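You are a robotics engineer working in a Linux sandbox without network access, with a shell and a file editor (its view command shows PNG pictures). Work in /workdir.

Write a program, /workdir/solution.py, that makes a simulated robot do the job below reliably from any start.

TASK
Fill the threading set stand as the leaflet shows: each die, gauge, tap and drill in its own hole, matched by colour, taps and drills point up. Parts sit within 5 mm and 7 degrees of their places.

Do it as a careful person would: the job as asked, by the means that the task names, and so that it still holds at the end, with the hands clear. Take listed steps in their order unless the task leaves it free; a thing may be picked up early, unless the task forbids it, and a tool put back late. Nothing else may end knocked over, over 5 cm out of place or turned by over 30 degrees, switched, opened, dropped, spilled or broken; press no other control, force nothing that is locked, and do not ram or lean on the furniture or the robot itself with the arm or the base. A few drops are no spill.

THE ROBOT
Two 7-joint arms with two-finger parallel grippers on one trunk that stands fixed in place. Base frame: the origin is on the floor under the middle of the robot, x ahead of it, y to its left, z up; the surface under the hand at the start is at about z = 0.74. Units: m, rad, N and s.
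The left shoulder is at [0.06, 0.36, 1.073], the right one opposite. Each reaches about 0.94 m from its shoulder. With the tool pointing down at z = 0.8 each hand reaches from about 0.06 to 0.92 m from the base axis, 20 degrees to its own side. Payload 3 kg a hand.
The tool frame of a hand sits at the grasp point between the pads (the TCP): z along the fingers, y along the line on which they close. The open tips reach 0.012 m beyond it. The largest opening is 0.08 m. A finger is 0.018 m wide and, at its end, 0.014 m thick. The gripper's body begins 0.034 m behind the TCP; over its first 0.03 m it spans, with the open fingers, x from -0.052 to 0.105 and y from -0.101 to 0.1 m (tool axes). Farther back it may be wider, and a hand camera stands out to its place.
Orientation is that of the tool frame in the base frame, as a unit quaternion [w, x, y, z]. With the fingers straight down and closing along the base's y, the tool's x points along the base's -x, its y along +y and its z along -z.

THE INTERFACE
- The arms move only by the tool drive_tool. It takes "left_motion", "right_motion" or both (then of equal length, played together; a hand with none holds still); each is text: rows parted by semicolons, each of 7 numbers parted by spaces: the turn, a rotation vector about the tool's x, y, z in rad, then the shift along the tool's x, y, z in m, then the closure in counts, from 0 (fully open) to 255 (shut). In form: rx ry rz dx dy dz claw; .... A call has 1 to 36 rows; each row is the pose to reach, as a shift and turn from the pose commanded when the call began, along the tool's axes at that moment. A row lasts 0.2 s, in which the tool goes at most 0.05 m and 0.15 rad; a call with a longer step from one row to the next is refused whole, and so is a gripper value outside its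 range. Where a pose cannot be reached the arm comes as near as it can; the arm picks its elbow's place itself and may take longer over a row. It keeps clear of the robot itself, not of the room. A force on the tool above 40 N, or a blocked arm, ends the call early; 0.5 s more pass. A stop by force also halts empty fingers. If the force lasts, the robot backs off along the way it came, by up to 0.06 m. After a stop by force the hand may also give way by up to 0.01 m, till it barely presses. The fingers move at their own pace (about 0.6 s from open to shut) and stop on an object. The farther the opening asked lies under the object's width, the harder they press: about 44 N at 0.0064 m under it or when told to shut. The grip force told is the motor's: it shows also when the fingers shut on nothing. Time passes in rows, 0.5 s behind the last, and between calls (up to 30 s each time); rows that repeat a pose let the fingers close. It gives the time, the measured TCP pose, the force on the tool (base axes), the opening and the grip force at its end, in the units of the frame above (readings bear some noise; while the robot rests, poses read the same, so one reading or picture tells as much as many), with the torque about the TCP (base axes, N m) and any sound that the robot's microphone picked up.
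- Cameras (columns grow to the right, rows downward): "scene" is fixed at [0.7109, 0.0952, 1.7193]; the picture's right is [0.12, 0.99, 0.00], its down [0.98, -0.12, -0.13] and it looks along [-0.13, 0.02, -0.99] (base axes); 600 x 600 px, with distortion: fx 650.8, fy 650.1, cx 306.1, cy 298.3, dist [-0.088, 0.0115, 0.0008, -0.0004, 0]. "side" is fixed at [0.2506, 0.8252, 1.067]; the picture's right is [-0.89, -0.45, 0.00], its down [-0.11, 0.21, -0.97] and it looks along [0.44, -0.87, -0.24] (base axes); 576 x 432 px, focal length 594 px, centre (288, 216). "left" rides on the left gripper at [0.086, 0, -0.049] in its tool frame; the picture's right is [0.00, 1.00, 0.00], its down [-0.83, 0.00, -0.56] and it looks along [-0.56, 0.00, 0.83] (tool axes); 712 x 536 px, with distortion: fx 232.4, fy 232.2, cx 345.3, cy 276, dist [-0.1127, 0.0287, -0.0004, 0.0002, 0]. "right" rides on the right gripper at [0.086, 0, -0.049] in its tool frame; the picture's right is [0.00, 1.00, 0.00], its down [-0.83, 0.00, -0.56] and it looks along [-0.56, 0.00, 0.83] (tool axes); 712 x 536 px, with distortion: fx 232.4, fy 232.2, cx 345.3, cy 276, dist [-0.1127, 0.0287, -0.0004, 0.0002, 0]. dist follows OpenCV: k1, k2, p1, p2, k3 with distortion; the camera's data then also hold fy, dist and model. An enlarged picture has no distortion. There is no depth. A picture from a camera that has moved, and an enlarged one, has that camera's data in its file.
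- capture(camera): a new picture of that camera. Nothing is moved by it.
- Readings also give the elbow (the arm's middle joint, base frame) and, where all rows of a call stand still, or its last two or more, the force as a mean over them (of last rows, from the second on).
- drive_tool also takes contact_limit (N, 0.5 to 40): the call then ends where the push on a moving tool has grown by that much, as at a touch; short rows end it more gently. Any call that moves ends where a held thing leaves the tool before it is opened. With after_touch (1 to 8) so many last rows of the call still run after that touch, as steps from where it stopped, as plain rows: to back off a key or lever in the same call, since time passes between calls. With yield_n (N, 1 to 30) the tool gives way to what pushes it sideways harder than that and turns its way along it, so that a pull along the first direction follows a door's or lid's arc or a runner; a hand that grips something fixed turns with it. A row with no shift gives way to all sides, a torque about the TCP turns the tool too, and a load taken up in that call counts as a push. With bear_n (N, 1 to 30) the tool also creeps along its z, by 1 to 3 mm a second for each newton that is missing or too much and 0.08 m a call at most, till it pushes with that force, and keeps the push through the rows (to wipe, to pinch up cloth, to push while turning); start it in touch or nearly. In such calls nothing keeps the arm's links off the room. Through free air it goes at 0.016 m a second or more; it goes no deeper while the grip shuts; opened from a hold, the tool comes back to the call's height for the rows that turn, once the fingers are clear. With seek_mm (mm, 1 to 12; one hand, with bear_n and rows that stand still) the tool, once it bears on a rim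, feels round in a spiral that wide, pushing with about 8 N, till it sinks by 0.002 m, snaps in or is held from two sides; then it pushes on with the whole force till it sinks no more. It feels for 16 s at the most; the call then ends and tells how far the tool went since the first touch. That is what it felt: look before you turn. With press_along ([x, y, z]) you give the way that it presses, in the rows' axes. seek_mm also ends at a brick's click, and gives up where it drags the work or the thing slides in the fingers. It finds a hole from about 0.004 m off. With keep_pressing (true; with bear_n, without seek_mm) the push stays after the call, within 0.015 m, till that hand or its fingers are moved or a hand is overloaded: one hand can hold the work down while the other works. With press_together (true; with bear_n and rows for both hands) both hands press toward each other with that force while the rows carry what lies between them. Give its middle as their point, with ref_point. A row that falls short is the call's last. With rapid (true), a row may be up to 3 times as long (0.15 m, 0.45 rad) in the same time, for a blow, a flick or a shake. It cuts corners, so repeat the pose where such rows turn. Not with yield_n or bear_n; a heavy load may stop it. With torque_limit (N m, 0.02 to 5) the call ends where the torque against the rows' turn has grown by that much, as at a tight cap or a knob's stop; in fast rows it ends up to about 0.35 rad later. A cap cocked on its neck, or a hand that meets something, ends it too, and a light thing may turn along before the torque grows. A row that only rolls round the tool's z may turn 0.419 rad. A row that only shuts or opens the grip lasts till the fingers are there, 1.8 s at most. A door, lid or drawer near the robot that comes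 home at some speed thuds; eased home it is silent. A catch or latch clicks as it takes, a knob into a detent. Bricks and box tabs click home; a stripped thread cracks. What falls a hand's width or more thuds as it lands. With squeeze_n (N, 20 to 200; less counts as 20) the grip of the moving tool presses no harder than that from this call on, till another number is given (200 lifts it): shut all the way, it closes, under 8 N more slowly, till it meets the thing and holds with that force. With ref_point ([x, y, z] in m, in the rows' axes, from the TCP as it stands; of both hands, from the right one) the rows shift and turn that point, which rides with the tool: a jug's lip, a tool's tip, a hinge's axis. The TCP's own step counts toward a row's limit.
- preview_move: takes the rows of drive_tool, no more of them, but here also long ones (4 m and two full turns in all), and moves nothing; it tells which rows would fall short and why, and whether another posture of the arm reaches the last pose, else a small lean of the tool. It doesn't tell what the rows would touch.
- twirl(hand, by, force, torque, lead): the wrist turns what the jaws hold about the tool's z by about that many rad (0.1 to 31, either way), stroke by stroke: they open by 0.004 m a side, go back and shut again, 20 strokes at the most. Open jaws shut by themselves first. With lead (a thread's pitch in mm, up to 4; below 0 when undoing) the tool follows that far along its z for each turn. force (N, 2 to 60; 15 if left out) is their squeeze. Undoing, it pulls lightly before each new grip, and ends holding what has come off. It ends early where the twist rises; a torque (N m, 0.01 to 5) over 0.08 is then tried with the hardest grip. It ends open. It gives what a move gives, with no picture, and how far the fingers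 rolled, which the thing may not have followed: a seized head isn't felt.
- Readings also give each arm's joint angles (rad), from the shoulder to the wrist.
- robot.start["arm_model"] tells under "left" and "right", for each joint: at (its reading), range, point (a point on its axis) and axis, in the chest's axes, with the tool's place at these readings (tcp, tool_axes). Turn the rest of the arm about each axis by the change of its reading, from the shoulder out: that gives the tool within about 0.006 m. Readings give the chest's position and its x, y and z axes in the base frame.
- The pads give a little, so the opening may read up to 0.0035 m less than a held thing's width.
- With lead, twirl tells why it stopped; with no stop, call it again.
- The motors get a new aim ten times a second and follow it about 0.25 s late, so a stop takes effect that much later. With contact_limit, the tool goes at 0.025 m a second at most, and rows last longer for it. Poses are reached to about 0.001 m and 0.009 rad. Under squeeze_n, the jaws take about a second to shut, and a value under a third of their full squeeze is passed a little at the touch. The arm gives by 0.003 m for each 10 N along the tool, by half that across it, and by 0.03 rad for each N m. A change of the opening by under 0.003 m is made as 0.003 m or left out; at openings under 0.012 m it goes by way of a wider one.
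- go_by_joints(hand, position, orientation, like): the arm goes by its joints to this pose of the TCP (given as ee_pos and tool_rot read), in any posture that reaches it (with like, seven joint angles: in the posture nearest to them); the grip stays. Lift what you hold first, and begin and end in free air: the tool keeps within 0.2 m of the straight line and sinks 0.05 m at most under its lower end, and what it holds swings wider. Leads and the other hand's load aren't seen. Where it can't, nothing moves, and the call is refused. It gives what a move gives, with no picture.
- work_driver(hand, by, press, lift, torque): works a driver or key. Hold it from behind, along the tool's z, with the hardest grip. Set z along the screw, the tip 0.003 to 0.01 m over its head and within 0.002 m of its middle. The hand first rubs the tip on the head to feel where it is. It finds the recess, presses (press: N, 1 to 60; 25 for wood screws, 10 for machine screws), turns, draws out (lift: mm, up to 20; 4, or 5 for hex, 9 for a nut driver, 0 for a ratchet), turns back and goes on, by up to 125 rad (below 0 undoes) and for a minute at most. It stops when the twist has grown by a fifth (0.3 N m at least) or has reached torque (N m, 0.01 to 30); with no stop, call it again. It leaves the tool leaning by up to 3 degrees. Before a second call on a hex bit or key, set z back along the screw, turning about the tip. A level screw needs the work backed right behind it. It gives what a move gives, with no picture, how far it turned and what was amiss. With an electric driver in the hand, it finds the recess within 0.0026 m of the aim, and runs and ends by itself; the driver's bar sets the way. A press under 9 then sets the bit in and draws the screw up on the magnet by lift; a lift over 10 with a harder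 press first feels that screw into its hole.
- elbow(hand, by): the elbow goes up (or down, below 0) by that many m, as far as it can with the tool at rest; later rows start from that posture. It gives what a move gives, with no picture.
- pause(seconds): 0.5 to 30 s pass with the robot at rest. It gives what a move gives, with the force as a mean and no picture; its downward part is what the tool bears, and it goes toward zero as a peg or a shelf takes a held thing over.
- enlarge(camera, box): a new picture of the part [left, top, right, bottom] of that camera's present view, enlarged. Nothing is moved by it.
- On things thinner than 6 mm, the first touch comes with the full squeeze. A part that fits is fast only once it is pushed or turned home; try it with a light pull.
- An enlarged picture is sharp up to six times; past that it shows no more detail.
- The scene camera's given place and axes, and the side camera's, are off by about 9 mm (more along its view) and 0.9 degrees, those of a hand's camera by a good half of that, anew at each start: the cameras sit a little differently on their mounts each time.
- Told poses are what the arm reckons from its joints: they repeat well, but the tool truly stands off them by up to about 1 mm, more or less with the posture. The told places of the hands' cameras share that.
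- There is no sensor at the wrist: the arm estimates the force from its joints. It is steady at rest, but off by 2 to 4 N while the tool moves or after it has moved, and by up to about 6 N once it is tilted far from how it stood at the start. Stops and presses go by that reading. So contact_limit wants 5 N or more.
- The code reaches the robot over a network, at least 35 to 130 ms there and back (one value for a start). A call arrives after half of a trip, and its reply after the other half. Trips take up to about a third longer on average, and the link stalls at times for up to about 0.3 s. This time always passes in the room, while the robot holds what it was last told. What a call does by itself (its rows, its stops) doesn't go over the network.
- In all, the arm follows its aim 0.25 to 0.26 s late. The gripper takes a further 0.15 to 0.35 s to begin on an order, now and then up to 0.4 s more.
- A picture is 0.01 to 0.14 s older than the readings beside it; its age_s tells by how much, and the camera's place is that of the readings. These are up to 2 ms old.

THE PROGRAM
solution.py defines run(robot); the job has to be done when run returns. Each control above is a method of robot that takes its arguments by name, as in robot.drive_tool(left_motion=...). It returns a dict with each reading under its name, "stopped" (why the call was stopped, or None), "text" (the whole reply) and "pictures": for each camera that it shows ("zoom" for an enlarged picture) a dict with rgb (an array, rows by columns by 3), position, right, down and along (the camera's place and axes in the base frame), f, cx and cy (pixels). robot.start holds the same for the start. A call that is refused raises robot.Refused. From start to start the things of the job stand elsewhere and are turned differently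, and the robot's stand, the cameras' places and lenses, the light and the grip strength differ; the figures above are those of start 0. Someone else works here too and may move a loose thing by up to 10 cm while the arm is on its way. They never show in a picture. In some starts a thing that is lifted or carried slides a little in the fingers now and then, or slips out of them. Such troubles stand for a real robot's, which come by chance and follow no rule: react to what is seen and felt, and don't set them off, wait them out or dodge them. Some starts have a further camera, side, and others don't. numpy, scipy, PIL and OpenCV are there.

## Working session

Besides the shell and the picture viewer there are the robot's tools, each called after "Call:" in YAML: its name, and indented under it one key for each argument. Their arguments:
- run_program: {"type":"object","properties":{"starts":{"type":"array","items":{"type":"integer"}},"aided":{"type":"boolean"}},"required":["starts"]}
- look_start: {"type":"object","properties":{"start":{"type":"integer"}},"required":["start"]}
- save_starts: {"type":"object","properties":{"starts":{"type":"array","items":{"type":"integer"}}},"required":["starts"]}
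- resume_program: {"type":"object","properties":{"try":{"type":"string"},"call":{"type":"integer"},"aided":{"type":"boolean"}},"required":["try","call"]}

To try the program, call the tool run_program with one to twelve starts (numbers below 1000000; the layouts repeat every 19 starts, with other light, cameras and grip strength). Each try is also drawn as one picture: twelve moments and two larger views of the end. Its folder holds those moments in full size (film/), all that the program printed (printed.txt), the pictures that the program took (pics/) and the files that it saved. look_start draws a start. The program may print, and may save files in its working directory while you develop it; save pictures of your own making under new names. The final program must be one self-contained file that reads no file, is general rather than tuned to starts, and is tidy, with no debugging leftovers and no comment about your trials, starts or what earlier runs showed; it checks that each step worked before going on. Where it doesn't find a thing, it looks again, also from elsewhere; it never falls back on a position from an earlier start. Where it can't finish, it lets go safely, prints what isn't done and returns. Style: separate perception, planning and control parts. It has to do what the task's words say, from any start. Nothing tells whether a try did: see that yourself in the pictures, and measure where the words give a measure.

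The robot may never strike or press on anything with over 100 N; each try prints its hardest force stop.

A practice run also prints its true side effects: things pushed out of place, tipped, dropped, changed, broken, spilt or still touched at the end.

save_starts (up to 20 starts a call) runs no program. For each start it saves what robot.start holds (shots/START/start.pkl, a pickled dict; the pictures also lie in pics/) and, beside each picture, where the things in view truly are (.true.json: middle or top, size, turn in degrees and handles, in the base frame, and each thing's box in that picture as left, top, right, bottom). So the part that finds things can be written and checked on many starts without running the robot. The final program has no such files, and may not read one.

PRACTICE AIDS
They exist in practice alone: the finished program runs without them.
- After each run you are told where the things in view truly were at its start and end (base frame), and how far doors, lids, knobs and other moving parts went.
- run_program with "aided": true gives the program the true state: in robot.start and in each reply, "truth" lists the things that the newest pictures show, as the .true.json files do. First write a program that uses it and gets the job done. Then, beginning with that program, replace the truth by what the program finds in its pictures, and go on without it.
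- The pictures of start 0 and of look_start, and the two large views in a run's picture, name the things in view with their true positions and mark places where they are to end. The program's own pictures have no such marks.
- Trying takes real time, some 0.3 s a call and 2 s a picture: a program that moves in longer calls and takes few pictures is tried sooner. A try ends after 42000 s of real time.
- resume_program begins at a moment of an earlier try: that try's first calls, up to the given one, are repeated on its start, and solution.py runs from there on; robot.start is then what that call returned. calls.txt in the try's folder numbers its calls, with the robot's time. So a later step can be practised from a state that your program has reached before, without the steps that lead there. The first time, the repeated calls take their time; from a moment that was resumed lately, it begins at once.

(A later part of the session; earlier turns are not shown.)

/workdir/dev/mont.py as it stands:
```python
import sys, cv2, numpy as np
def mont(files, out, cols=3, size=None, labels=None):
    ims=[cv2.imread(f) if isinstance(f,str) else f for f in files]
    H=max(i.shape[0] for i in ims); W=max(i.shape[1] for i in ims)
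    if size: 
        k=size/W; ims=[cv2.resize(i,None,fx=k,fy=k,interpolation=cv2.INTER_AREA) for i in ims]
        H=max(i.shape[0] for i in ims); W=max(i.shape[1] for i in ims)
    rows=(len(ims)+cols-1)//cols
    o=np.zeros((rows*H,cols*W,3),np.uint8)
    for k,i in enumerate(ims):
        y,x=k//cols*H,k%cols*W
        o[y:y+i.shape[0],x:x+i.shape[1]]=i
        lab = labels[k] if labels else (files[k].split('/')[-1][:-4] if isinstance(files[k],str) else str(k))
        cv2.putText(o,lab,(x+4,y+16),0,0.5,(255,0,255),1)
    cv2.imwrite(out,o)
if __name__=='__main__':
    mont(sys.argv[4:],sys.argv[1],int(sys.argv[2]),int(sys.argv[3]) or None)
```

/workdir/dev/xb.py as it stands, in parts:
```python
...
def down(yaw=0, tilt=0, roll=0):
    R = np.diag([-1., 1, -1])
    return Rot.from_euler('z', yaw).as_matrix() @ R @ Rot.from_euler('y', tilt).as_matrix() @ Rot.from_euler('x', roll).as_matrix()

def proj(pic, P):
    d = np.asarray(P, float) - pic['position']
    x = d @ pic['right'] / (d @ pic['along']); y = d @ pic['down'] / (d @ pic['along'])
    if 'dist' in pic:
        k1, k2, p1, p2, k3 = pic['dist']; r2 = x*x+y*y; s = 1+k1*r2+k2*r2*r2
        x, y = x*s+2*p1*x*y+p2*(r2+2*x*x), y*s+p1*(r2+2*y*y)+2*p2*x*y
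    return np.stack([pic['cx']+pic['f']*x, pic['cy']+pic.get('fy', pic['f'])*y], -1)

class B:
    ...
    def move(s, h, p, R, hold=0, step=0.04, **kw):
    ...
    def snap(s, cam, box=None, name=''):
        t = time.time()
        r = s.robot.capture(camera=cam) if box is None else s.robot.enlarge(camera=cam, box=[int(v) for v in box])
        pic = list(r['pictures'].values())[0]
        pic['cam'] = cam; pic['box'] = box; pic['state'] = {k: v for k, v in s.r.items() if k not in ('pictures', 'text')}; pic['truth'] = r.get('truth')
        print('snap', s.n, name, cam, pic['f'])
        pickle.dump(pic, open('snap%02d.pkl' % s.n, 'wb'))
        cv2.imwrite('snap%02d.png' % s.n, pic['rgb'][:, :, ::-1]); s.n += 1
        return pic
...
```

View /workdir/v/a.png

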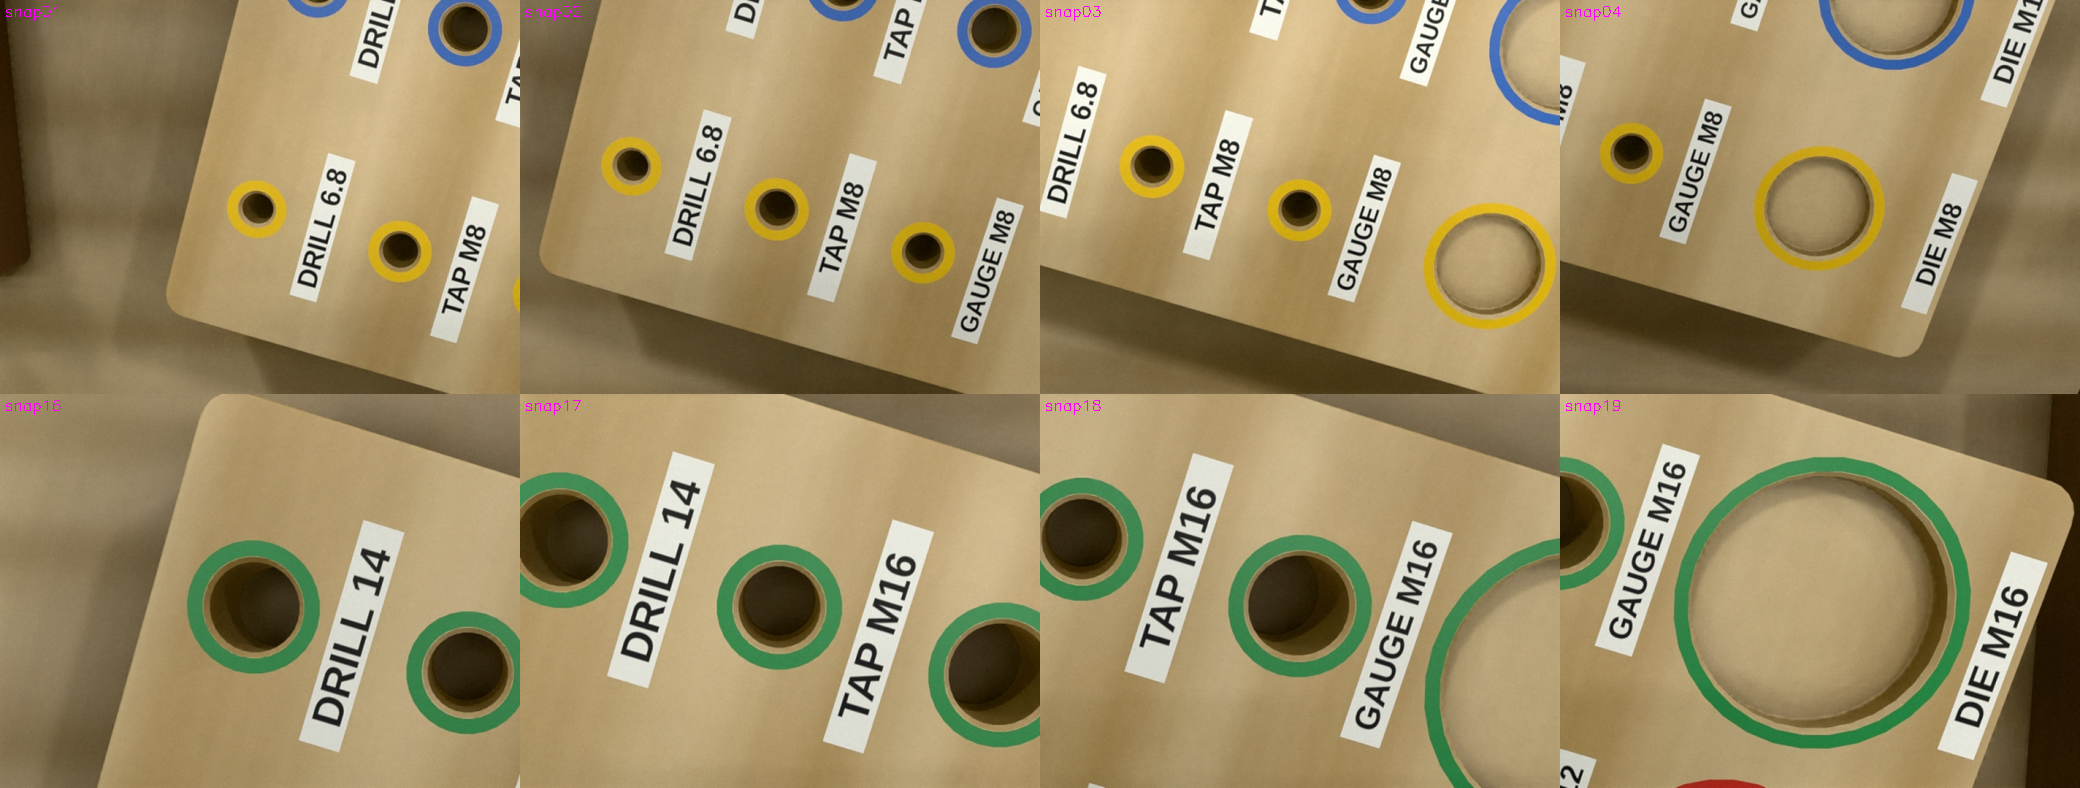

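View /workdir/v/b.png

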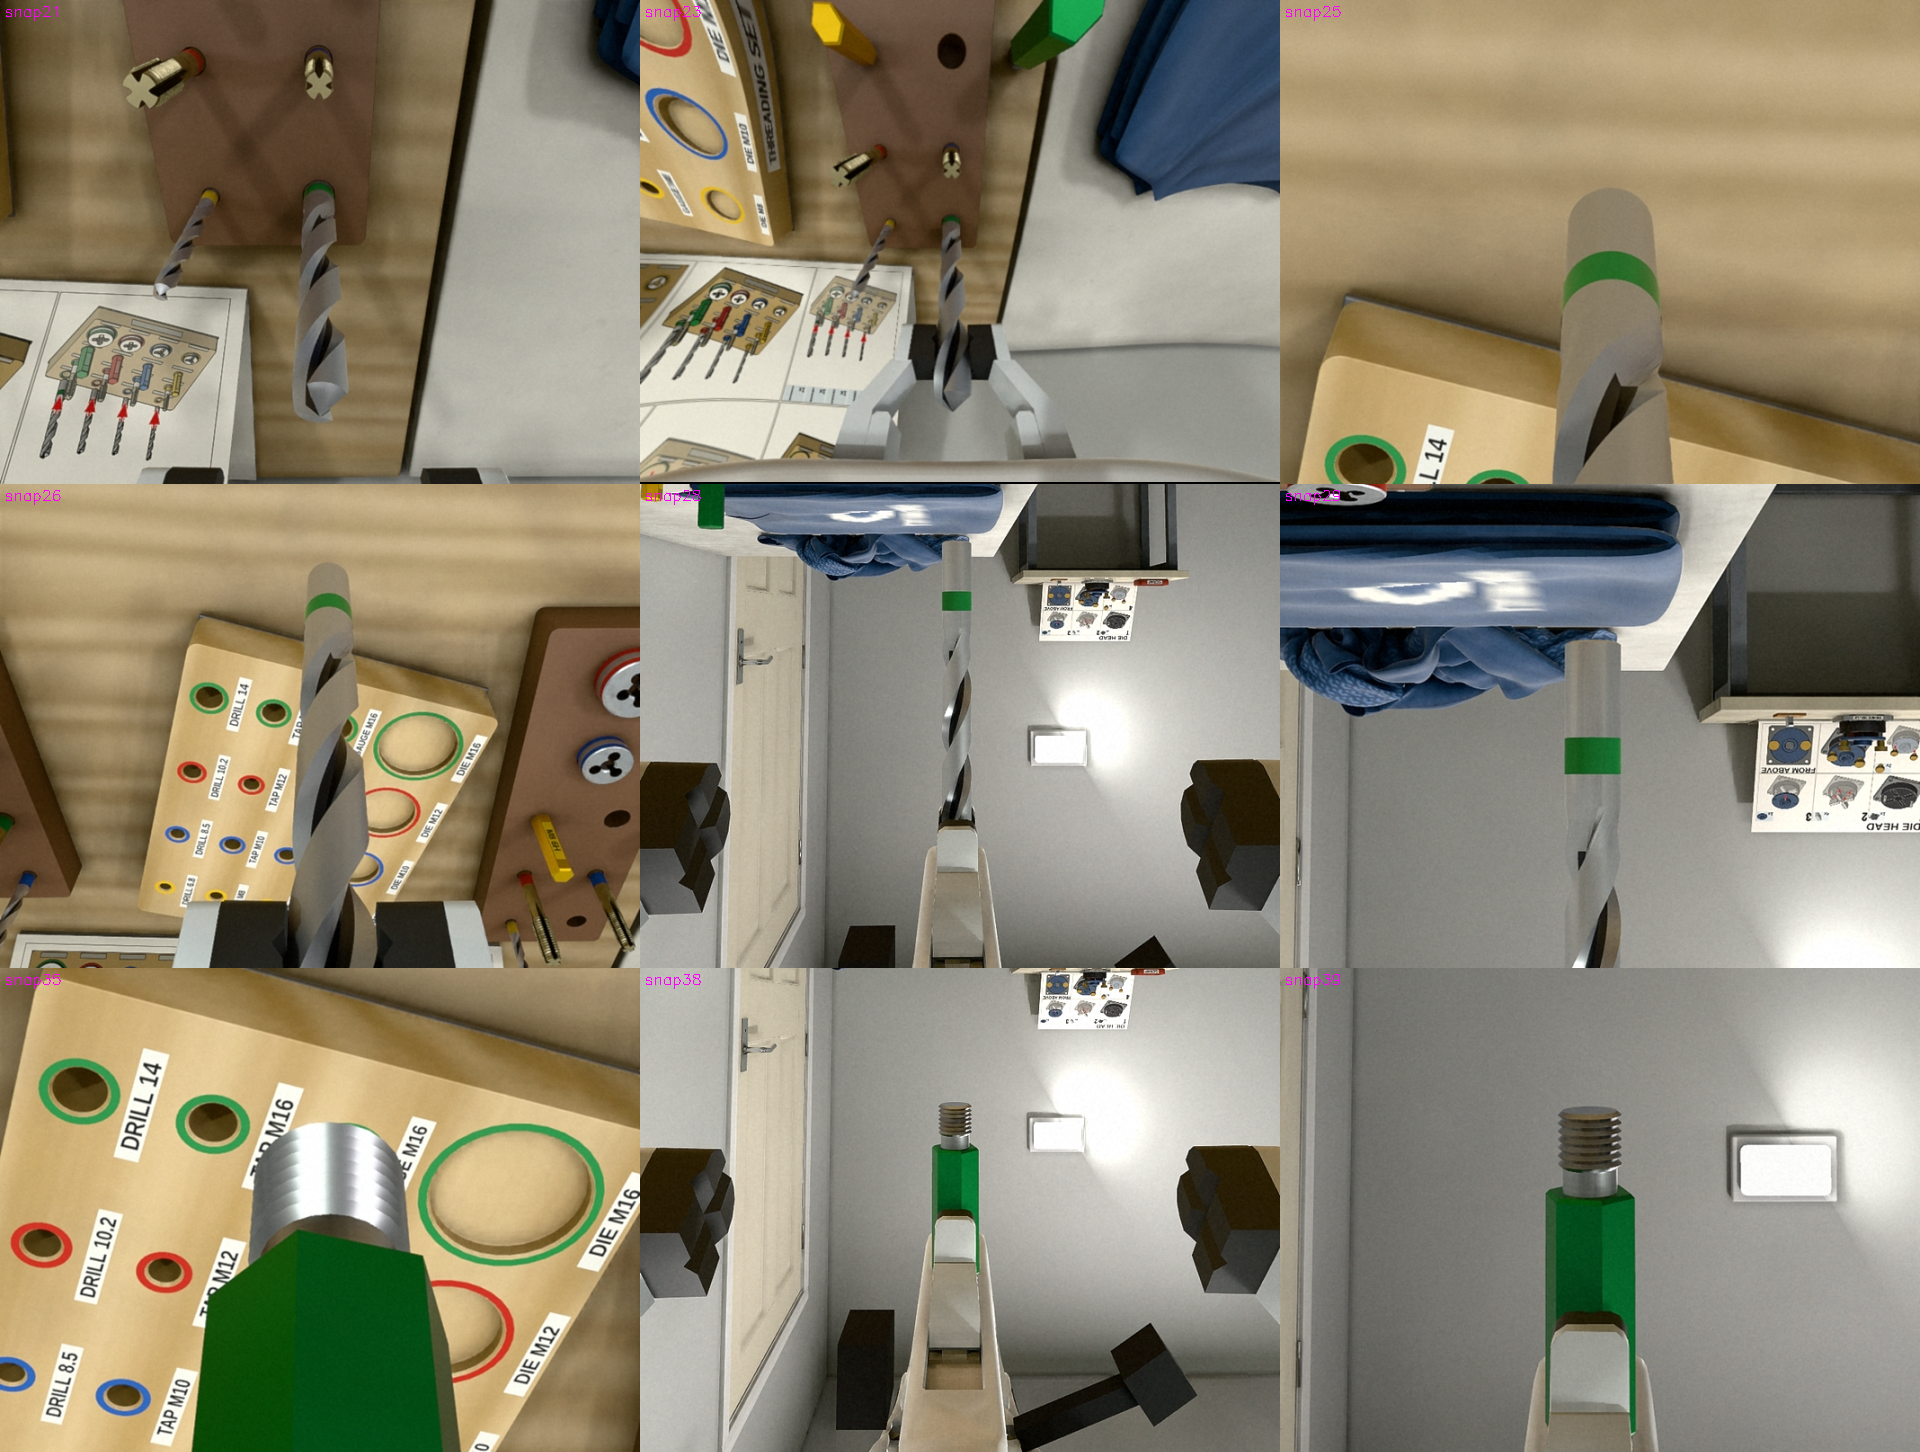

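```bash
cd /workdir; cat > solution.py <<'EOF'
import sys; sys.path.insert(0, '/workdir/dev')
from xb import *
def run(robot):
    b = B(robot)
    b.move('left', [0.5, 0.3, 1.05], down(), 2)
    b.move('right', [0.45, -0.45, 1.05], down(), 2)
    b.move('left', [0.70, 0.13, 0.88], down(), 2)
    def rep(tag):
        p=robot.enlarge(camera='left',box=[230,120,470,300])['pictures']['zoom']
        pickle.dump(p,open('p%03d.pkl'%b.n,'wb')); b.n+=1
        A=np.stack([p['right'],p['down'],p['along']],1)
        if not hasattr(b,'A0'): b.A0=A; b.p0=np.array(b.r['left_ee_pos'])
        w=Rot.from_matrix(A@b.A0.T).as_rotvec()
        print(tag,np.round((np.array(b.r['left_ee_pos'])-b.p0)*1000,1),np.round(w*1000,1),p['position'],b.r['left_joint angles'],b.r['left_wrist_force'],b.r['time_s'])
    def rows(rs,**kw):
        b.r=robot.drive_tool(left_motion=';'.join(' '.join('%.5f'%v for v in r)+' 0' for r in rs),**kw)
    rep('start')
    for i in range(3):
        b.r=robot.pause(seconds=1); rep('pause')
    for i in range(2):
        rows([[0]*6]*2); rep('hold')
    for i in range(6):
        rows([[0,0,0,-0.0002,0,0]]); rep('x+0.2')
    for i in range(6):
        rows([[0,0,0,0.0002,0,0]]); rep('x-0.2')
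    for i in range(6):
        rows([[0,0,0,0,0.0002,0]]); rep('y+0.2')
    for i in range(6):
        rows([[0,0,0,0,-0.0002,0]]); rep('y-0.2')
    for i in range(5):
        rows([[0,0,0,0,0,0.002]]); rep('z-2')
    for i in range(5):
        rows([[0,0,0,0,0,-0.002]]); rep('z+2')
    for i in range(5):
        rows([[0,0.002,0,0,0,0]]); rep('ry+2')
    for i in range(5):
        rows([[0,-0.002,0,0,0,0]]); rep('ry-2')
    for i in range(5):
        rows([[0.002,0,0,0,0,0]]); rep('rx+2')
    for i in range(5):
        rows([[-0.002,0,0,0,0,0]]); rep('rx-2')
    t=time.time()
    r=robot.preview_move(left_motion='0 0 0 -0.1 0 0 0; 0 0 0 -0.3 0 0 0; 0 0 3 0 0 0 0')
    print(r, time.time()-t)
    r=robot.preview_move(left_motion='0 0 0 -0.1 0 0 0')
    print(r, time.time()-t)
EOF
```

```text
(no output)
```

Call:
run_program:
  starts: [0]

```text
start 0: the program ran to its end; ended at 59 s after 124 calls; force stops 0; side effects: none; picture: runs/007_start0/film.png
truly, at the start (base frame, m): threading set stand middle [0.662, 0.131, 0.758], turned 163.0 degrees; yellow-banded round die middle [0.491, -0.094, 0.77], turned -89.0 degrees; thread plug gauge middle [0.667, 0.296, 0.779], turned -90.0 degrees; yellow-banded thread tap middle [0.666, -0.118, 0.78], turned -89.0 degrees; yellow-banded drill bit middle [0.783, 0.296, 0.798], turned -90.0 degrees; blue-banded round die middle [0.609, 0.322, 0.771], turned -90.0 degrees; thread plug gauge middle [0.608, -0.118, 0.781], turned -89.0 degrees; blue-banded thread tap middle [0.725, 0.348, 0.784], turned -90.0 degrees; blue-banded drill bit middle [0.723, -0.065, 0.802], turned -89.0 degrees; red-banded round die middle [0.551, 0.322, 0.773], turned -90.0 degrees; thread plug gauge middle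 [0.607, -0.066, 0.783], turned -89.0 degrees; red-banded thread tap middle [0.725, 0.296, 0.788], turned -90.0 degrees; red-banded drill bit middle [0.724, -0.117, 0.81], turned -89.0 degrees; green-banded round die middle [0.549, -0.093, 0.775], turned -89.0 degrees; thread plug gauge middle [0.663, 0.395, 0.779], turned 135.0 degrees; green-banded thread tap middle [0.665, -0.066, 0.795], turned -89.0 degrees
truly, at the end (base frame, m): threading set stand middle [0.662, 0.131, 0.758], turned 163.0 degrees; yellow-banded round die middle [0.491, -0.094, 0.77], turned -89.0 degrees; thread plug gauge middle [0.667, 0.296, 0.779], turned -90.0 degrees; yellow-banded thread tap middle [0.666, -0.118, 0.78], turned -89.0 degrees; yellow-banded drill bit middle [0.783, 0.296, 0.798], turned -90.0 degrees; blue-banded round die middle [0.609, 0.322, 0.771], turned -90.0 degrees; thread plug gauge middle [0.608, -0.118, 0.781], turned -89.0 degrees; blue-banded thread tap middle [0.725, 0.348, 0.784], turned -90.0 degrees; blue-banded drill bit middle [0.723, -0.065, 0.802], turned -89.0 degrees; red-banded round die middle [0.551, 0.322, 0.773], turned -90.0 degrees; thread plug gauge middle [0.607, -0.066, 0.783], turned -89.0 degrees; red-banded thread tap middle [0.725, 0.296, 0.788], turned -90.0 degrees; red-banded drill bit middle [0.724, -0.117, 0.81], turned -89.0 degrees; green-banded round die middle [0.549, -0.093, 0.775], turned -89.0 degrees; thread plug gauge middle [0.663, 0.395, 0.779], turned 135.0 degrees; green-banded thread tap middle [0.665, -0.066, 0.795], turned -89.0 degrees
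1.9, 0.3] 45.7
ry-2 [ 0.1  0.4 -0.1] [ 1.   8.7 -0.4] [0.6153 0.1296 0.93  ] [0.241, 0.628, 0.119, 1.67, -0.089, 0.855, 0.398] [-0.9, -1.9, 0.2] 46.5
ry-2 [ 0.1  0.4 -0.1] [ 1.   8.7 -0.4] [0.6153 0.1296 0.9301] [0.241, 0.628, 0.119, 1.67, -0.089, 0.855, 0.398] [-0.9, -1.9, 0.3] 47.6
ry-2 [ 0.1  0.4 -0.1] [ 1.   8.7 -0.4] [0.6153 0.1296 0.9301] [0.241, 0.628, 0.119, 1.67, -0.089, 0.855, 0.398] [-0.8, -1.9, 0.3] 48.4
ry-2 [0.  0.4 0. ] [-0.2 -0.7 -0.5] [0.6146 0.1295 0.9295] [0.243, 0.625, 0.117, 1.681, -0.093, 0.841, 0.4] [-0.8, -1.3, 0.4] 49.2
ry-2 [ 0.   0.4 -0.1] [-0.1 -0.3 -0.4] [0.6147 0.1295 0.9294] [0.243, 0.625, 0.117, 1.681, -0.093, 0.843, 0.4] [-0.7, -1.3, 0.4] 50.0
rx+2 [ 0.   0.4 -0.1] [-0.1 -0.3 -0.4] [0.6147 0.1295 0.9294] [0.243, 0.625, 0.117, 1.681, -0.093, 0.843, 0.4] [-0.7, -1.3, 0.3] 50.9
rx+2 [ 0.   0.4 -0.1] [-0.1 -0.3 -0.4] [0.6147 0.1295 0.9294] [0.243, 0.625, 0.117, 1.681, -0.093, 0.843, 0.4] [-0.7, -1.3, 0.4] 51.7
rx+2 [ 0.   0.4 -0.1] [-0.1 -0.3 -0.4] [0.6147 0.1295 0.9294] [0.243, 0.625, 0.117, 1.681, -0.093, 0.843, 0.4] [-0.8, -1.2, 0.4] 52.5
rx+2 [-0.1  0.4 -0.1] [-8.8  1.4  0.1] [0.6148 0.1299 0.9293] [0.237, 0.623, 0.122, 1.682, -0.084, 0.84, 0.393] [0.0, -1.2, 1.4] 53.4
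rx+2 [-0.2  0.4 -0.2] [-8.5  1.2 -0.1] [0.6148 0.1299 0.9292] [0.237, 0.623, 0.122, 1.682, -0.084, 0.838, 0.393] [0.0, -1.2, 1.3] 54.2
rx-2 [-0.2  0.4 -0.2] [-8.5  1.2 -0.1] [0.6148 0.1299 0.9292] [0.237, 0.623, 0.122, 1.682, -0.084, 0.838, 0.393] [0.0, -1.3, 1.2] 55.0
rx-2 [-0.2  0.4 -0.2] [-8.5  1.2 -0.1] [0.6148 0.1299 0.9292] [0.237, 0.623, 0.122, 1.682, -0.084, 0.838, 0.393] [0.1, -1.2, 1.4] 55.8
rx-2 [0.  0.3 0. ] [-0.  -0.7 -0.7] [0.6146 0.1296 0.9294] [0.243, 0.625, 0.119, 1.681, -0.091, 0.841, 0.4] [0.1, -1.5, 1.9] 56.7
rx-2 [-0.2  0.3 -0.3] [ 0.  -0.1 -0.4] [0.6145 0.1296 0.9292] [0.243, 0.625, 0.117, 1.681, -0.093, 0.841, 0.4] [0.2, -1.3, 1.7] 57.5
rx-2 [-0.2  0.3 -0.2] [ 0.  -0.2 -0.4] [0.6145 0.1296 0.9292] [0.243, 0.625, 0.117, 1.681, -0.093, 0.841, 0.4] [0.2, -1.1, 1.8] 58.3
{'stopped': None, 'text': 'left hand would fall short: row 2, 3 (row 2: the arm is stretched; short by 0.166 m and 0.0 rad; another posture of the arm reaches the last pose)', 'left hand would fall short': 'row 2, 3 (row 2: the arm is stretched; short by 0.166 m and 0.0 rad; another posture of the arm reaches the last pose)', 'pictures': {}} 0.2956242561340332
{'stopped': None, 'text': 'every row is in reach', 'every row is in reach': '', 'pictures': {}} 0.3581998348236084
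```

```bash
cd /workdir; cat runs/007_start0/printed.txt | cut -c1-1200
```

```text
move left 1 [0.5001 0.3003 1.0499] [ 0.1  0.3 -0.1] [ 0.     0.    -0.002] None [-0.4, -0.4, 2.3] 0.08 0.56 1.2
move right 9 [ 0.4492 -0.4498  1.0499] [-0.8  0.2 -0.1] [-0.002 -0.004  0.   ] None [0.6, 0.1, -1.3] 0.08 1.42 3.9
move left 8 [0.7001 0.13   0.8802] [0.1 0.  0.2] [0. 0. 0.] None [0.3, -0.1, 0.2] 0.08 1.13 6.5
start [0. 0. 0.] [0. 0. 0.] [0.6148 0.1296 0.9292] [0.243, 0.625, 0.119, 1.679, -0.093, 0.843, 0.4] [0.3, -0.1, 0.2] 6.5
pause [-0.2  0.  -0.2] [ 0.  -0.1  0. ] [0.6148 0.1296 0.929 ] [0.243, 0.625, 0.119, 1.679, -0.093, 0.841, 0.4] [0.3, -0.1, 0.3] 8.1
pause [-0.2  0.  -0.2] [-0.  -0.1  0. ] [0.6147 0.1296 0.929 ] [0.243, 0.625, 0.119, 1.679, -0.093, 0.841, 0.4] [0.3, 0.0, 0.3] 9.7
pause [-0.2  0.  -0.2] [ 0.  -0.1  0.1] [0.6148 0.1296 0.929 ] [0.243, 0.625, 0.119, 1.679, -0.093, 0.841, 0.4] [0.3, 0.0, 0.2] 11.3
hold [-0.2  0.  -0.2] [-0.  -0.1  0. ] [0.6147 0.1296 0.929 ] [0.243, 0.625, 0.119, 1.679, -0.093, 0.841, 0.4] [0.3, 0.0, 0.2] 12.4
hold [-0.2  0.  -0.2] [ 0.  -0.1  0. ] [0.6148 0.1296 0.929 ] [0.243, 0.625, 0.119, 1.679, -0.093, 0.841, 0.4] [0.3, -0.1, 0.3] 13.4
x+0.2 [-0.2  0.  -0.2] [ 0. -0.  0.] [0.6147 0.1296 0.929 ] [0.243, 0.625, 0.119, 1.679, -0.093, 0.841, 0.4] [0.3, -0.1, 0.2] 14.2
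x+0.2 [-0.2  0.  -0.2] [-0.  -0.1  0. ] [0.6147 0.1296 0.929 ] [0.243, 0.625, 0.119, 1.679, -0.093, 0.841, 0.4] [0.4, -0.1, 0.2] 15.0
x+0.2 [-0.2  0.  -0.2] [ 0.  -0.1  0. ] [0.6148 0.1296 0.929 ] [0.243, 0.625, 0.119, 1.679, -0.093, 0.841, 0.4] [0.4, 0.0, 0.1] 15.9
x+0.2 [ 0.7 -0.1 -0.3] [ 0.   0.3 -0.2] [0.6158 0.1293 0.929 ] [0.243, 0.628, 0.119, 1.676, -0.093, 0.845, 0.4] [0.4, -0.3, -0.4] 16.7
x+0.2 [ 0.6  0.  -0.3] [ 0.   0.  -0.2] [0.6157 0.1293 0.9292] [0.243, 0.628, 0.119, 1.676, -0.093, 0.845, 0.4] [0.4, -0.4, -0.3] 17.5
x+0.2 [ 0.6  0.  -0.3] [ 0.   0.  -0.2] [0.6158 0.1293 0.9291] [0.243, 0.628, 0.119, 1.676, -0.093, 0.845, 0.4] [0.4, -0.2, -0.4] 18.4
x-0.2 [ 0.6  0.  -0.3] [ 0.   0.  -0.2] [0.6157 0.1293 0.9291] [0.243, 0.628, 0.119, 1.676, -0.093, 0.845, 0.4] [0.4, -0.3, -0.4] 19.2
x-0.2 [ 0.6 -0.1 -0.3] [ 0.   0.  -0.2] [0.6157 0.1293 0.9291] [0.243, 0.628, 0.119, 1.676, -0.093, 0.845, 0.4] [0.5, -0.4, -0.4] 20.0
x-0.2 [ 0.6 -0.1 -0.3] [-0.   0.  -0.2] [0.6157 0.1292 0.9291] [0.243, 0.628, 0.119, 1.676, -0.093, 0.845, 0.4] [0.5, -0.4, -0.4] 20.8
x-0.2 [-0.2  0.1 -0.2] [ 0.2 -0.2 -0.4] [0.6147 0.1293 0.9292] [0.243, 0.625, 0.119, 1.681, -0.093, 0.841, 0.4] [0.0, -1.1, 0.3] 21.7
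x-0.2 [-0.2  0.1 -0.3] [ 0.2 -0.  -0.4] [0.6148 0.1293 0.9291] [0.243, 0.625, 0.119, 1.679, -0.093, 0.841, 0.4] [0.1, -1.2, 0.3] 22.5
x-0.2 [-0.2  0.1 -0.3] [ 0.2 -0.1 -0.4] [0.6148 0.1293 0.9291] [0.243, 0.625, 0.119, 1.679, -0.093, 0.841, 0.4] [0.1, -1.1, 0.2] 23.3
y+0.2 [-0.2  0.1 -0.3] [ 0.2 -0.1 -0.4] [0.6148 0.1293 0.9291] [0.243, 0.625, 0.119, 1.679, -0.093, 0.841, 0.4] [0.1, -1.1, 0.2] 24.1
y+0.2 [-0.2  0.1 -0.3] [ 0.2 -0.1 -0.4] [0.6148 0.1293 0.9291] [0.243, 0.625, 0.119, 1.679, -0.093, 0.841, 0.4] [0.0, -1.1, 0.2] 25.0
y+0.2 [ 0.2  1.2 -0.5] [ 0.1  0.  -0. ] [0.6148 0.1304 0.929 ] [0.241, 0.625, 0.119, 1.681, -0.093, 0.841, 0.398] [-0.2, -1.7, -0.6] 25.8
y+0.2 [ 0.2  1.1 -0.4] [ 0.1 -0.1 -0.1] [0.6148 0.1303 0.929 ] [0.241, 0.625, 0.119, 1.681, -0.093, 0.841, 0.398] [-0.2, -1.7, -0.5] 26.6
y+0.2 [ 0.2  1.1 -0.4] [ 0.1 -0.1 -0.1] [0.6148 0.1303 0.929 ] [0.241, 0.625, 0.119, 1.681, -0.093, 0.841, 0.398] [-0.2, -1.8, -0.5] 27.4
y+0.2 [ 0.2  1.1 -0.4] [ 0.1 -0.1 -0.1] [0.6148 0.1303 0.929 ] [0.241, 0.625, 0.119, 1.681, -0.093, 0.841, 0.398] [-0.1, -1.8, -0.5] 28.3
y-0.2 [ 0.2  1.1 -0.4] [ 0.1 -0.1 -0.1] [0.6148 0.1303 0.929 ] [0.241, 0.625, 0.119, 1.681, -0.093, 0.841, 0.398] [-0.2, -1.8, -0.5] 29.1
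y-0.2 [ 0.2  1.1 -0.4] [ 0.1 -0.1 -0.1] [0.6148 0.1303 0.929 ] [0.241, 0.625, 0.119, 1.681, -0.093, 0.841, 0.398] [-0.2, -1.7, -0.6] 29.9
y-0.2 [ 0.2  1.1 -0.4] [ 0.1 -0.1 -0.1] [0.6148 0.1303 0.929 ] [0.241, 0.625, 0.119, 1.681, -0.093, 0.841, 0.398] [-0.2, -1.6, -0.6] 30.8
y-0.2 [ 0.2  1.1 -0.4] [ 0.1 -0.1 -0.1] [0.6148 0.1303 0.929 ] [0.241, 0.625, 0.119, 1.681, -0.093, 0.841, 0.398] [-0.2, -1.7, -0.6] 31.6
y-0.2 [-0.2  0.  -0.3] [ 0.1  0.2 -0.1] [0.6147 0.1293 0.9291] [0.243, 0.625, 0.119, 1.679, -0.093, 0.841, 0.4] [-0.5, -1.5, -0.4] 32.4
y-0.2 [-0.2  0.1 -0.3] [-0.   0.2 -0. ] [0.6147 0.1293 0.9291] [0.243, 0.625, 0.119, 1.679, -0.093, 0.841, 0.4] [-0.5, -1.6, -0.3] 33.2
z-2 [-0.1  0.1 -2.6] [ 0.4  0.2 -0.1] [0.6149 0.1295 0.927 ] [0.243, 0.628, 0.117, 1.679, -0.093, 0.84, 0.4] [-0.6, -0.9, 0.5] 34.0
z-2 [-0.2  0.1 -4.5] [ 0.3  0.2 -0.5] [0.6148 0.1296 0.9248] [0.243, 0.632, 0.117, 1.679, -0.093, 0.834, 0.401] [0.2, -1.8, 0.3] 34.9
z-2 [-0.1  0.2 -6.4] [ 0.1  0.2 -0.4] [0.6149 0.1296 0.9233] [0.243, 0.635, 0.117, 1.681, -0.094, 0.833, 0.401] [0.3, -1.6, 0.5] 35.7
z-2 [ 0.   0.1 -8.2] [-0.1 -0.2 -0.1] [0.6148 0.1295 0.9212] [0.243, 0.637, 0.117, 1.681, -0.094, 0.829, 0.401] [0.3, -1.2, 1.3] 36.5
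z-2 [  0.    0.4 -10.2] [-0.4  0.  -0.5] [0.6148 0.1296 0.9192] [0.243, 0.641, 0.117, 1.681, -0.094, 0.826, 0.401] [0.5, -0.2, 1.3] 37.4
z+2 [ 0.   0.4 -8.2] [-0.1  0.2 -0.1] [0.6149 0.1297 0.9213] [0.243, 0.637, 0.117, 1.681, -0.094, 0.829, 0.401] [0.3, -0.7, 0.7] 38.2
z+2 [-0.1  0.2 -6. ] [ 0.   0.2 -0.5] [0.6148 0.1296 0.9234] [0.243, 0.634, 0.117, 1.681, -0.093, 0.833, 0.4] [0.7, -1.5, 0.4] 39.0
z+2 [-0.1  0.2 -4. ] [ 0.2  0.2 -0.2] [0.6148 0.1297 0.9253] [0.243, 0.63, 0.117, 1.681, -0.093, 0.836, 0.4] [0.6, -1.8, 0.8] 39.9
z+2 [-0.2  0.2 -1.8] [-0.3 -0.6  0. ] [0.6148 0.1295 0.9275] [0.243, 0.628, 0.117, 1.681, -0.093, 0.84, 0.4] [0.0, -1.3, 1.0] 40.7
z+2 [0.1 0.3 0.1] [-0.1 -0.3 -0.3] [0.6149 0.1298 0.9297] [0.243, 0.625, 0.119, 1.681, -0.093, 0.843, 0.4] [-0.5, -1.7, 0.8] 41.5
ry+2 [ 0.   0.4 -0.2] [ 0.1  0.1 -0.3] [0.6149 0.1298 0.9295] [0.243, 0.625, 0.117, 1.681, -0.093, 0.843, 0.4] [-0.6, -1.8, 0.8] 42.4
ry+2 [ 0.   0.4 -0.1] [ 0.1 -0.1 -0.3] [0.6149 0.1298 0.9295] [0.243, 0.625, 0.117, 1.681, -0.093, 0.843, 0.4] [-0.6, -1.7, 0.8] 43.2
ry+2 [-0.1  0.4 -0.2] [ 1.1  9.1 -0.4] [0.6153 0.1296 0.93  ] [0.241, 0.628, 0.119, 1.67, -0.089, 0.857, 0.398] [-0.9, -1.9, 0.3] 44.1
ry+2 [ 0.1  0.4 -0.1] [ 1.   8.7 -0.4] [0.6153 0.1296 0.9301] [0.241, 0.628, 0.119, 1.67, -0.089, 0.855, 0.398] [-0.8, -2.0, 0.3] 44.9
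ry+2 [ 0.1  0.4 -0.1] [ 1.   8.7 -0.4] [0.6153 0.1296 0.9301] [0.241, 0.628, 0.119, 1.67, -0.089, 0.855, 0.398] [-0.8, -1.9, 0.3] 45.7
ry-2 [ 0.1  0.4 -0.1] [ 1.   8.7 -0.4] [0.6153 0.1296 0.93  ] [0.241, 0.628, 0.119, 1.67, -0.089, 0.855, 0.398] [-0.9, -1.9, 0.2] 46.5
ry-2 [ 0.1  0.4 -0.1] [ 1.   8.7 -0.4] [0.6153 0.1296 0.9301] [0.241, 0.628, 0.119, 1.67, -0.089, 0.855, 0.398] [-0.9, -1.9, 0.3] 47.6
ry-2 [ 0.1  0.4 -0.1] [ 1.   8.7 -0.4] [0.6153 0.1296 0.9301] [0.241, 0.628, 0.119, 1.67, -0.089, 0.855, 0.398] [-0.8, -1.9, 0.3] 48.4
ry-2 [0.  0.4 0. ] [-0.2 -0.7 -0.5] [0.6146 0.1295 0.9295] [0.243, 0.625, 0.117, 1.681, -0.093, 0.841, 0.4] [-0.8, -1.3, 0.4] 49.2
ry-2 [ 0.   0.4 -0.1] [-0.1 -0.3 -0.4] [0.6147 0.1295 0.9294] [0.243, 0.625, 0.117, 1.681, -0.093, 0.843, 0.4] [-0.7, -1.3, 0.4] 50.0
rx+2 [ 0.   0.4 -0.1] [-0.1 -0.3 -0.4] [0.6147 0.1295 0.9294] [0.243, 0.625, 0.117, 1.681, -0.093, 0.843, 0.4] [-0.7, -1.3, 0.3] 50.9
rx+2 [ 0.   0.4 -0.1] [-0.1 -0.3 -0.4] [0.6147 0.1295 0.9294] [0.243, 0.625, 0.117, 1.681, -0.093, 0.843, 0.4] [-0.7, -1.3, 0.4] 51.7
rx+2 [ 0.   0.4 -0.1] [-0.1 -0.3 -0.4] [0.6147 0.1295 0.9294] [0.243, 0.625, 0.117, 1.681, -0.093, 0.843, 0.4] [-0.8, -1.2, 0.4] 52.5
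rx+2 [-0.1  0.4 -0.1] [-8.8  1.4  0.1] [0.6148 0.1299 0.9293] [0.237, 0.623, 0.122, 1.682, -0.084, 0.84, 0.393] [0.0, -1.2, 1.4] 53.4
rx+2 [-0.2  0.4 -0.2] [-8.5  1.2 -0.1] [0.6148 0.1299 0.9292] [0.237, 0.623, 0.122, 1.682, -0.084, 0.838, 0.393] [0.0, -1.2, 1.3] 54.2
rx-2 [-0.2  0.4 -0.2] [-8.5  1.2 -0.1] [0.6148 0.1299 0.9292] [0.237, 0.623, 0.122, 1.682, -0.084, 0.838, 0.393] [0.0, -1.3, 1.2] 55.0
rx-2 [-0.2  0.4 -0.2] [-8.5  1.2 -0.1] [0.6148 0.1299 0.9292] [0.237, 0.623, 0.122, 1.682, -0.084, 0.838, 0.393] [0.1, -1.2, 1.4] 55.8
rx-2 [0.  0.3 0. ] [-0.  -0.7 -0.7] [0.6146 0.1296 0.9294] [0.243, 0.625, 0.119, 1.681, -0.091, 0.841, 0.4] [0.1, -1.5, 1.9] 56.7
rx-2 [-0.2  0.3 -0.3] [ 0.  -0.1 -0.4] [0.6145 0.1296 0.9292] [0.243, 0.625, 0.117, 1.681, -0.093, 0.841, 0.4] [0.2, -1.3, 1.7] 57.5
rx-2 [-0.2  0.3 -0.2] [ 0.  -0.2 -0.4] [0.6145 0.1296 0.9292] [0.243, 0.625, 0.117, 1.681, -0.093, 0.841, 0.4] [0.2, -1.1, 1.8] 58.3
{'stopped': None, 'text': 'left hand would fall short: row 2, 3 (row 2: the arm is stretched; short by 0.166 m and 0.0 rad; another posture of the arm reaches the last pose)', 'left hand would fall short': 'row 2, 3 (row 2: the arm is stretched; short by 0.166 m and 0.0 rad; another posture of the arm reaches the last pose)', 'pictures': {}} 0.2956242561340332
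{'stopped': None, 'text': 'every row is in reach', 'every row is in reach': '', 'pictures': {}} 0.3581998348236084
```

```bash
cd /workdir; cat > dev/truth.py <<'EOF'
import json, glob, numpy as np
COL=['yellow','blue','red','green']
def parse(things):
    out={}
    for t in things:
        n=t['name']
        if 'stand' in n: out['stand']=t; continue
        if 'gauge' in n:
            L=max(t['size']); out[('gauge',COL[int(np.argmin(abs(np.array([.066,.07,.074,.078])-L)))])]=t; continue
        c=n.split('-')[0]
        if c not in COL: continue
        k='die' if 'die' in n else 'tap' if 'tap' in n else 'drill'
        out[(k,c)]=t
    return out
def layout(i):
    th=[]
    for f in sorted(glob.glob(f'/workdir/shots/{i}/pics/*.true.json')): th+=json.load(open(f))['things']
    o=parse(th)
    if ('drill','green') not in o:
        a,b,c=[np.array(o[k]['centre']) for k in (('drill','yellow'),('tap','blue'),('tap','red'))]
        p=a+b-c; p[2]=0.824
        o[('drill','green')]=dict(centre=list(p),foot_top_z=[0.744,0.904],tilt=0,yaw=o[('drill','yellow')]['yaw'],size=[.014,.014,.16])
    return o
def hole(st,k,c):
    a=np.radians(st['yaw']); x=-0.087+0.058*COL.index(c); y=dict(die=-0.052,gauge=-0.002,tap=0.036,drill=0.073)[k]
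    return np.array(st['centre'][:2])+[x*np.cos(a)-y*np.sin(a),x*np.sin(a)+y*np.cos(a)]
EOF
cat > dev/m2.py <<'EOF'
import sys; sys.path.insert(0,'dev')
from truth import *
def need(S,p,z,margin=0.008):
    for th in range(0,75,5):
        t=np.radians(th); h=0.088*np.cos(t)+0.207*np.sin(t); v=0.207*np.cos(t)-0.088*np.sin(t)
        if np.hypot(np.linalg.norm(p-S[:2])-h, z+v-S[2])<0.7194-margin: return th
    return 99
for i in range(19):
    o=layout(i); s=''
    for k in ('die','gauge','tap','drill'):
        s+=' | '
        for c in COL:
            t=o[(k,c)]; z=t['foot_top_z'][1]-0.008; best=[]
            for h,S in (('L',np.array([.06,.36,1.073])),('R',np.array([.06,-.36,1.073]))):
                a=need(S,np.array(t['centre'][:2]),z); b=need(S,hole(o['stand'],k,c),z+0.005)
                best.append((max(a,b),h,a,b))
            m=min(best); s+='%s%-2d '%(m[1],m[0])
    print('%2d'%i,s)
EOF
python3 dev/m2.py
```

```text
 0  | L0  L0  L0  L0   | L0  L0  L0  L0   | L0  L0  L0  L0   | L0  L0  R0  L0  
 1  | L0  L0  L0  L0   | L0  R0  R0  L0   | R0  L0  L0  R0   | L0  R0  R0  L0  
 2  | L0  L0  L0  L0   | L0  R0  R0  L0   | R5  L0  L0  R0   | L0  R5  R0  L10 
 3  | L15 L10 L5  L0   | L0  L0  L0  L0   | R0  L0  L0  L5   | L10 R0  R10 L10 
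 4  | L0  L0  L0  L0   | L0  R0  L0  L0   | R0  L0  L0  R0   | L0  R0  R0  L0  
 5  | L0  L0  L0  L0   | L0  L0  L0  L0   | R0  L0  L0  L0   | L0  R0  R0  L0  
 6  | L0  L0  L0  L0   | L0  R0  R0  L0   | R0  L0  L0  R0   | L0  R0  R0  L0  
 7  | L0  L0  L0  L0   | L0  L0  L0  L0   | R0  L0  L0  L0   | L0  R0  R0  L0  
 8  | L0  L0  L0  L0   | L0  L0  L0  L0   | L0  L0  L0  L0   | L0  L5  R0  L0  
 9  | R0  L0  L0  R0   | L0  R0  R0  L0   | R0  L0  L0  R0   | L0  R0  R0  L0  
10  | L0  L0  L0  L10  | L0  R0  L0  L5   | R0  L0  L0  L20  | L10 R15 R30 L10 
11  | R0  L0  L0  R0   | L0  R0  R0  L25  | R15 L10 L20 R0   | L15 R20 R15 L50 
12  | L0  L0  L0  R0   | L0  R0  R0  L0   | R0  L0  L0  R0   | L5  R0  R0  L0  
13  | L0  L0  L0  L0   | L0  L0  L0  L0   | L0  L0  L0  L0   | L0  L0  R0  L0  
14  | L0  L0  L0  L0   | L0  L0  L0  L0   | L5  L0  L0  L0   | L0  L10 R10 L0  
15  | L0  L0  L0  L0   | L0  L0  L0  L0   | L0  L0  L0  L0   | L0  R0  R0  L0  
16  | L0  L0  L0  L0   | L0  L0  L0  L0   | L0  L0  L0  L0   | L0  R0  R5  L0  
17  | L0  L0  L0  L0   | L0  R0  R0  L0   | R0  L0  L0  R0   | L0  R5  R0  L0  
18  | L0  L0  L0  R0   | L0  L25 L10 L5   | L99 L10 L10 R5   | L20 L99 R30 L25 
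```

```bash
cd /workdir; cat > dev/m3.py <<'EOF'
import sys; sys.path.insert(0,'dev')
from truth import *
from mont import mont
import pickle, cv2
ims=[];labs=[]
for i in list(range(0,36,2)):
    s=pickle.load(open(f'shots/{i}/start.pkl','rb'))
    im=s['pictures']['left']['rgb'][100:420,130:560,::-1]
    ims.append(np.ascontiguousarray(im)); labs.append(str(i))
mont(ims,'v/a.png',5,None,labs)
for i in list(range(38)):
    s=pickle.load(open(f'shots/{i}/start.pkl','rb'))
    o=''
    for cam in ('scene','left','right'):
        im=s['pictures'][cam]['rgb'].astype(float)+4
        u=np.log(im[...,0]/im[...,1]); v=np.log(im[...,2]/im[...,1])
        m=(abs(u)<0.12)&(abs(v)<0.15)&(im[...,1]>120)&(im.max(-1)<250)
        g=cv2.cvtColor(s['pictures'][cam]['rgb'],cv2.COLOR_RGB2GRAY).astype(np.float32)
        n=np.median(abs(cv2.Laplacian(g,-1)))
        o+=' | %5.2f %5.2f L%3d n%.0f'%(np.median(u[m]),np.median(v[m]),np.median(im[...,1]),n)
    print(i,o)
EOF
python3 dev/m3.py
```

```text
0  |  0.01 -0.05 L130 n3 |  0.01 -0.06 L146 n4 |  0.02 -0.07 L138 n6
1  |  0.01 -0.02 L131 n2 | -0.01 -0.04 L135 n3 | -0.01 -0.04 L107 n4
2  |  0.01 -0.09 L137 n4 |  0.06 -0.14 L126 n2 |  0.02 -0.10 L135 n3
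3  |  0.00 -0.06 L145 n3 |  0.00 -0.04 L154 n5 |  0.02 -0.07 L138 n4
4  | -0.01 -0.04 L141 n6 | -0.03 -0.04 L187 n5 | -0.05 -0.02 L126 n3
5  | -0.06 -0.03 L148 n3 | -0.04 -0.06 L153 n2 | -0.02 -0.08 L151 n2
6  |  0.05 -0.07 L140 n4 | -0.03 -0.06 L152 n2 |  0.01 -0.05 L134 n2
7  |  0.01 -0.07 L136 n3 | -0.02 -0.07 L182 n3 |  0.01 -0.07 L141 n5
8  |  0.04 -0.04 L133 n4 |  0.01 -0.04 L152 n2 |  0.03 -0.07 L140 n3
9  | -0.04 -0.01 L145 n3 |  0.01 -0.08 L164 n4 | -0.01 -0.03 L164 n5
10  |  0.03 -0.05 L138 n5 |  0.01 -0.02 L141 n4 |  0.02 -0.02 L133 n5
11  |  0.02 -0.11 L153 n2 |  0.02 -0.13 L159 n2 |  0.04 -0.10 L148 n5
12  |  0.03 -0.05 L135 n6 |  0.02 -0.04 L151 n4 |  0.00 -0.04 L126 n3
13  |  0.01 -0.08 L133 n3 |  0.02 -0.11 L128 n2 |  0.05 -0.11 L121 n4
14  |  0.00 -0.08 L124 n3 |  0.05 -0.12 L147 n4 | -0.03 -0.05 L126 n2
15  |  0.01 -0.03 L125 n4 |  0.00 -0.03 L136 n4 |  0.04 -0.06 L115 n2
16  |  0.02 -0.09 L164 n3 | -0.04 -0.06 L162 n2 |  0.02 -0.10 L146 n4
17  |  0.00 -0.06 L153 n4 | -0.02 -0.03 L159 n3 | -0.01 -0.03 L138 n4
18  |  0.03 -0.06 L158 n5 |  0.05 -0.07 L175 n3 |  0.00 -0.06 L135 n2
19  |  0.03 -0.05 L139 n2 |  0.02 -0.03 L133 n3 |  0.04 -0.04 L102 n2
20  |  0.04 -0.07 L137 n3 |  0.02 -0.05 L153 n4 |  0.09 -0.11 L146 n4
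21  |  0.02 -0.06 L148 n5 |  0.02 -0.05 L136 n5 | -0.02 -0.04 L155 n2
22  |  0.07 -0.12 L145 n3 |  0.01 -0.10 L146 n2 |  0.03 -0.12 L125 n3
23  | -0.04 -0.04 L144 n2 | -0.04 -0.04 L137 n5 |  0.02 -0.08 L147 n3
24  |  0.00 -0.05 L147 n3 | -0.01 -0.05 L130 n3 |  0.00 -0.06 L135 n2
25  | -0.02 -0.03 L147 n3 | -0.04  0.02 L144 n2 | -0.03  0.00 L144 n5
26  |  0.04 -0.05 L136 n4 |  0.02 -0.01 L150 n3 | -0.01  0.00 L117 n4
27  |  0.07 -0.13 L146 n3 |  0.04 -0.11 L129 n4 |  0.01 -0.10 L114 n2
28  |  0.04 -0.06 L134 n4 |  0.00 -0.03 L130 n3 |  0.01 -0.05 L149 n4
29  | -0.01  0.01 L146 n3 | -0.06  0.06 L171 n2 | -0.05  0.03 L134 n2
30  |  0.01 -0.10 L148 n5 |  0.05 -0.12 L137 n5 | -0.01 -0.08 L123 n4
31  |  0.04 -0.11 L149 n3 |  0.07 -0.13 L164 n5 |  0.00 -0.11 L152 n5
32  | -0.04 -0.03 L119 n4 | -0.03 -0.02 L157 n2 | -0.03 -0.02 L137 n2
33  |  0.05 -0.13 L129 n3 |  0.01 -0.10 L151 n3 |  0.04 -0.11 L143 n4
34  |  0.06 -0.11 L124 n2 |  0.02 -0.10 L148 n2 |  0.03 -0.10 L148 n2
35  |  0.01 -0.05 L136 n3 |  0.01 -0.05 L136 n3 | -0.00 -0.05 L126 n2
36  |  0.00 -0.01 L136 n6 |  0.01  0.00 L181 n2 | -0.03  0.02 L156 n5
37  | -0.02 -0.06 L146 n4 | -0.04 -0.04 L124 n3 | -0.01 -0.06 L117 n2
```

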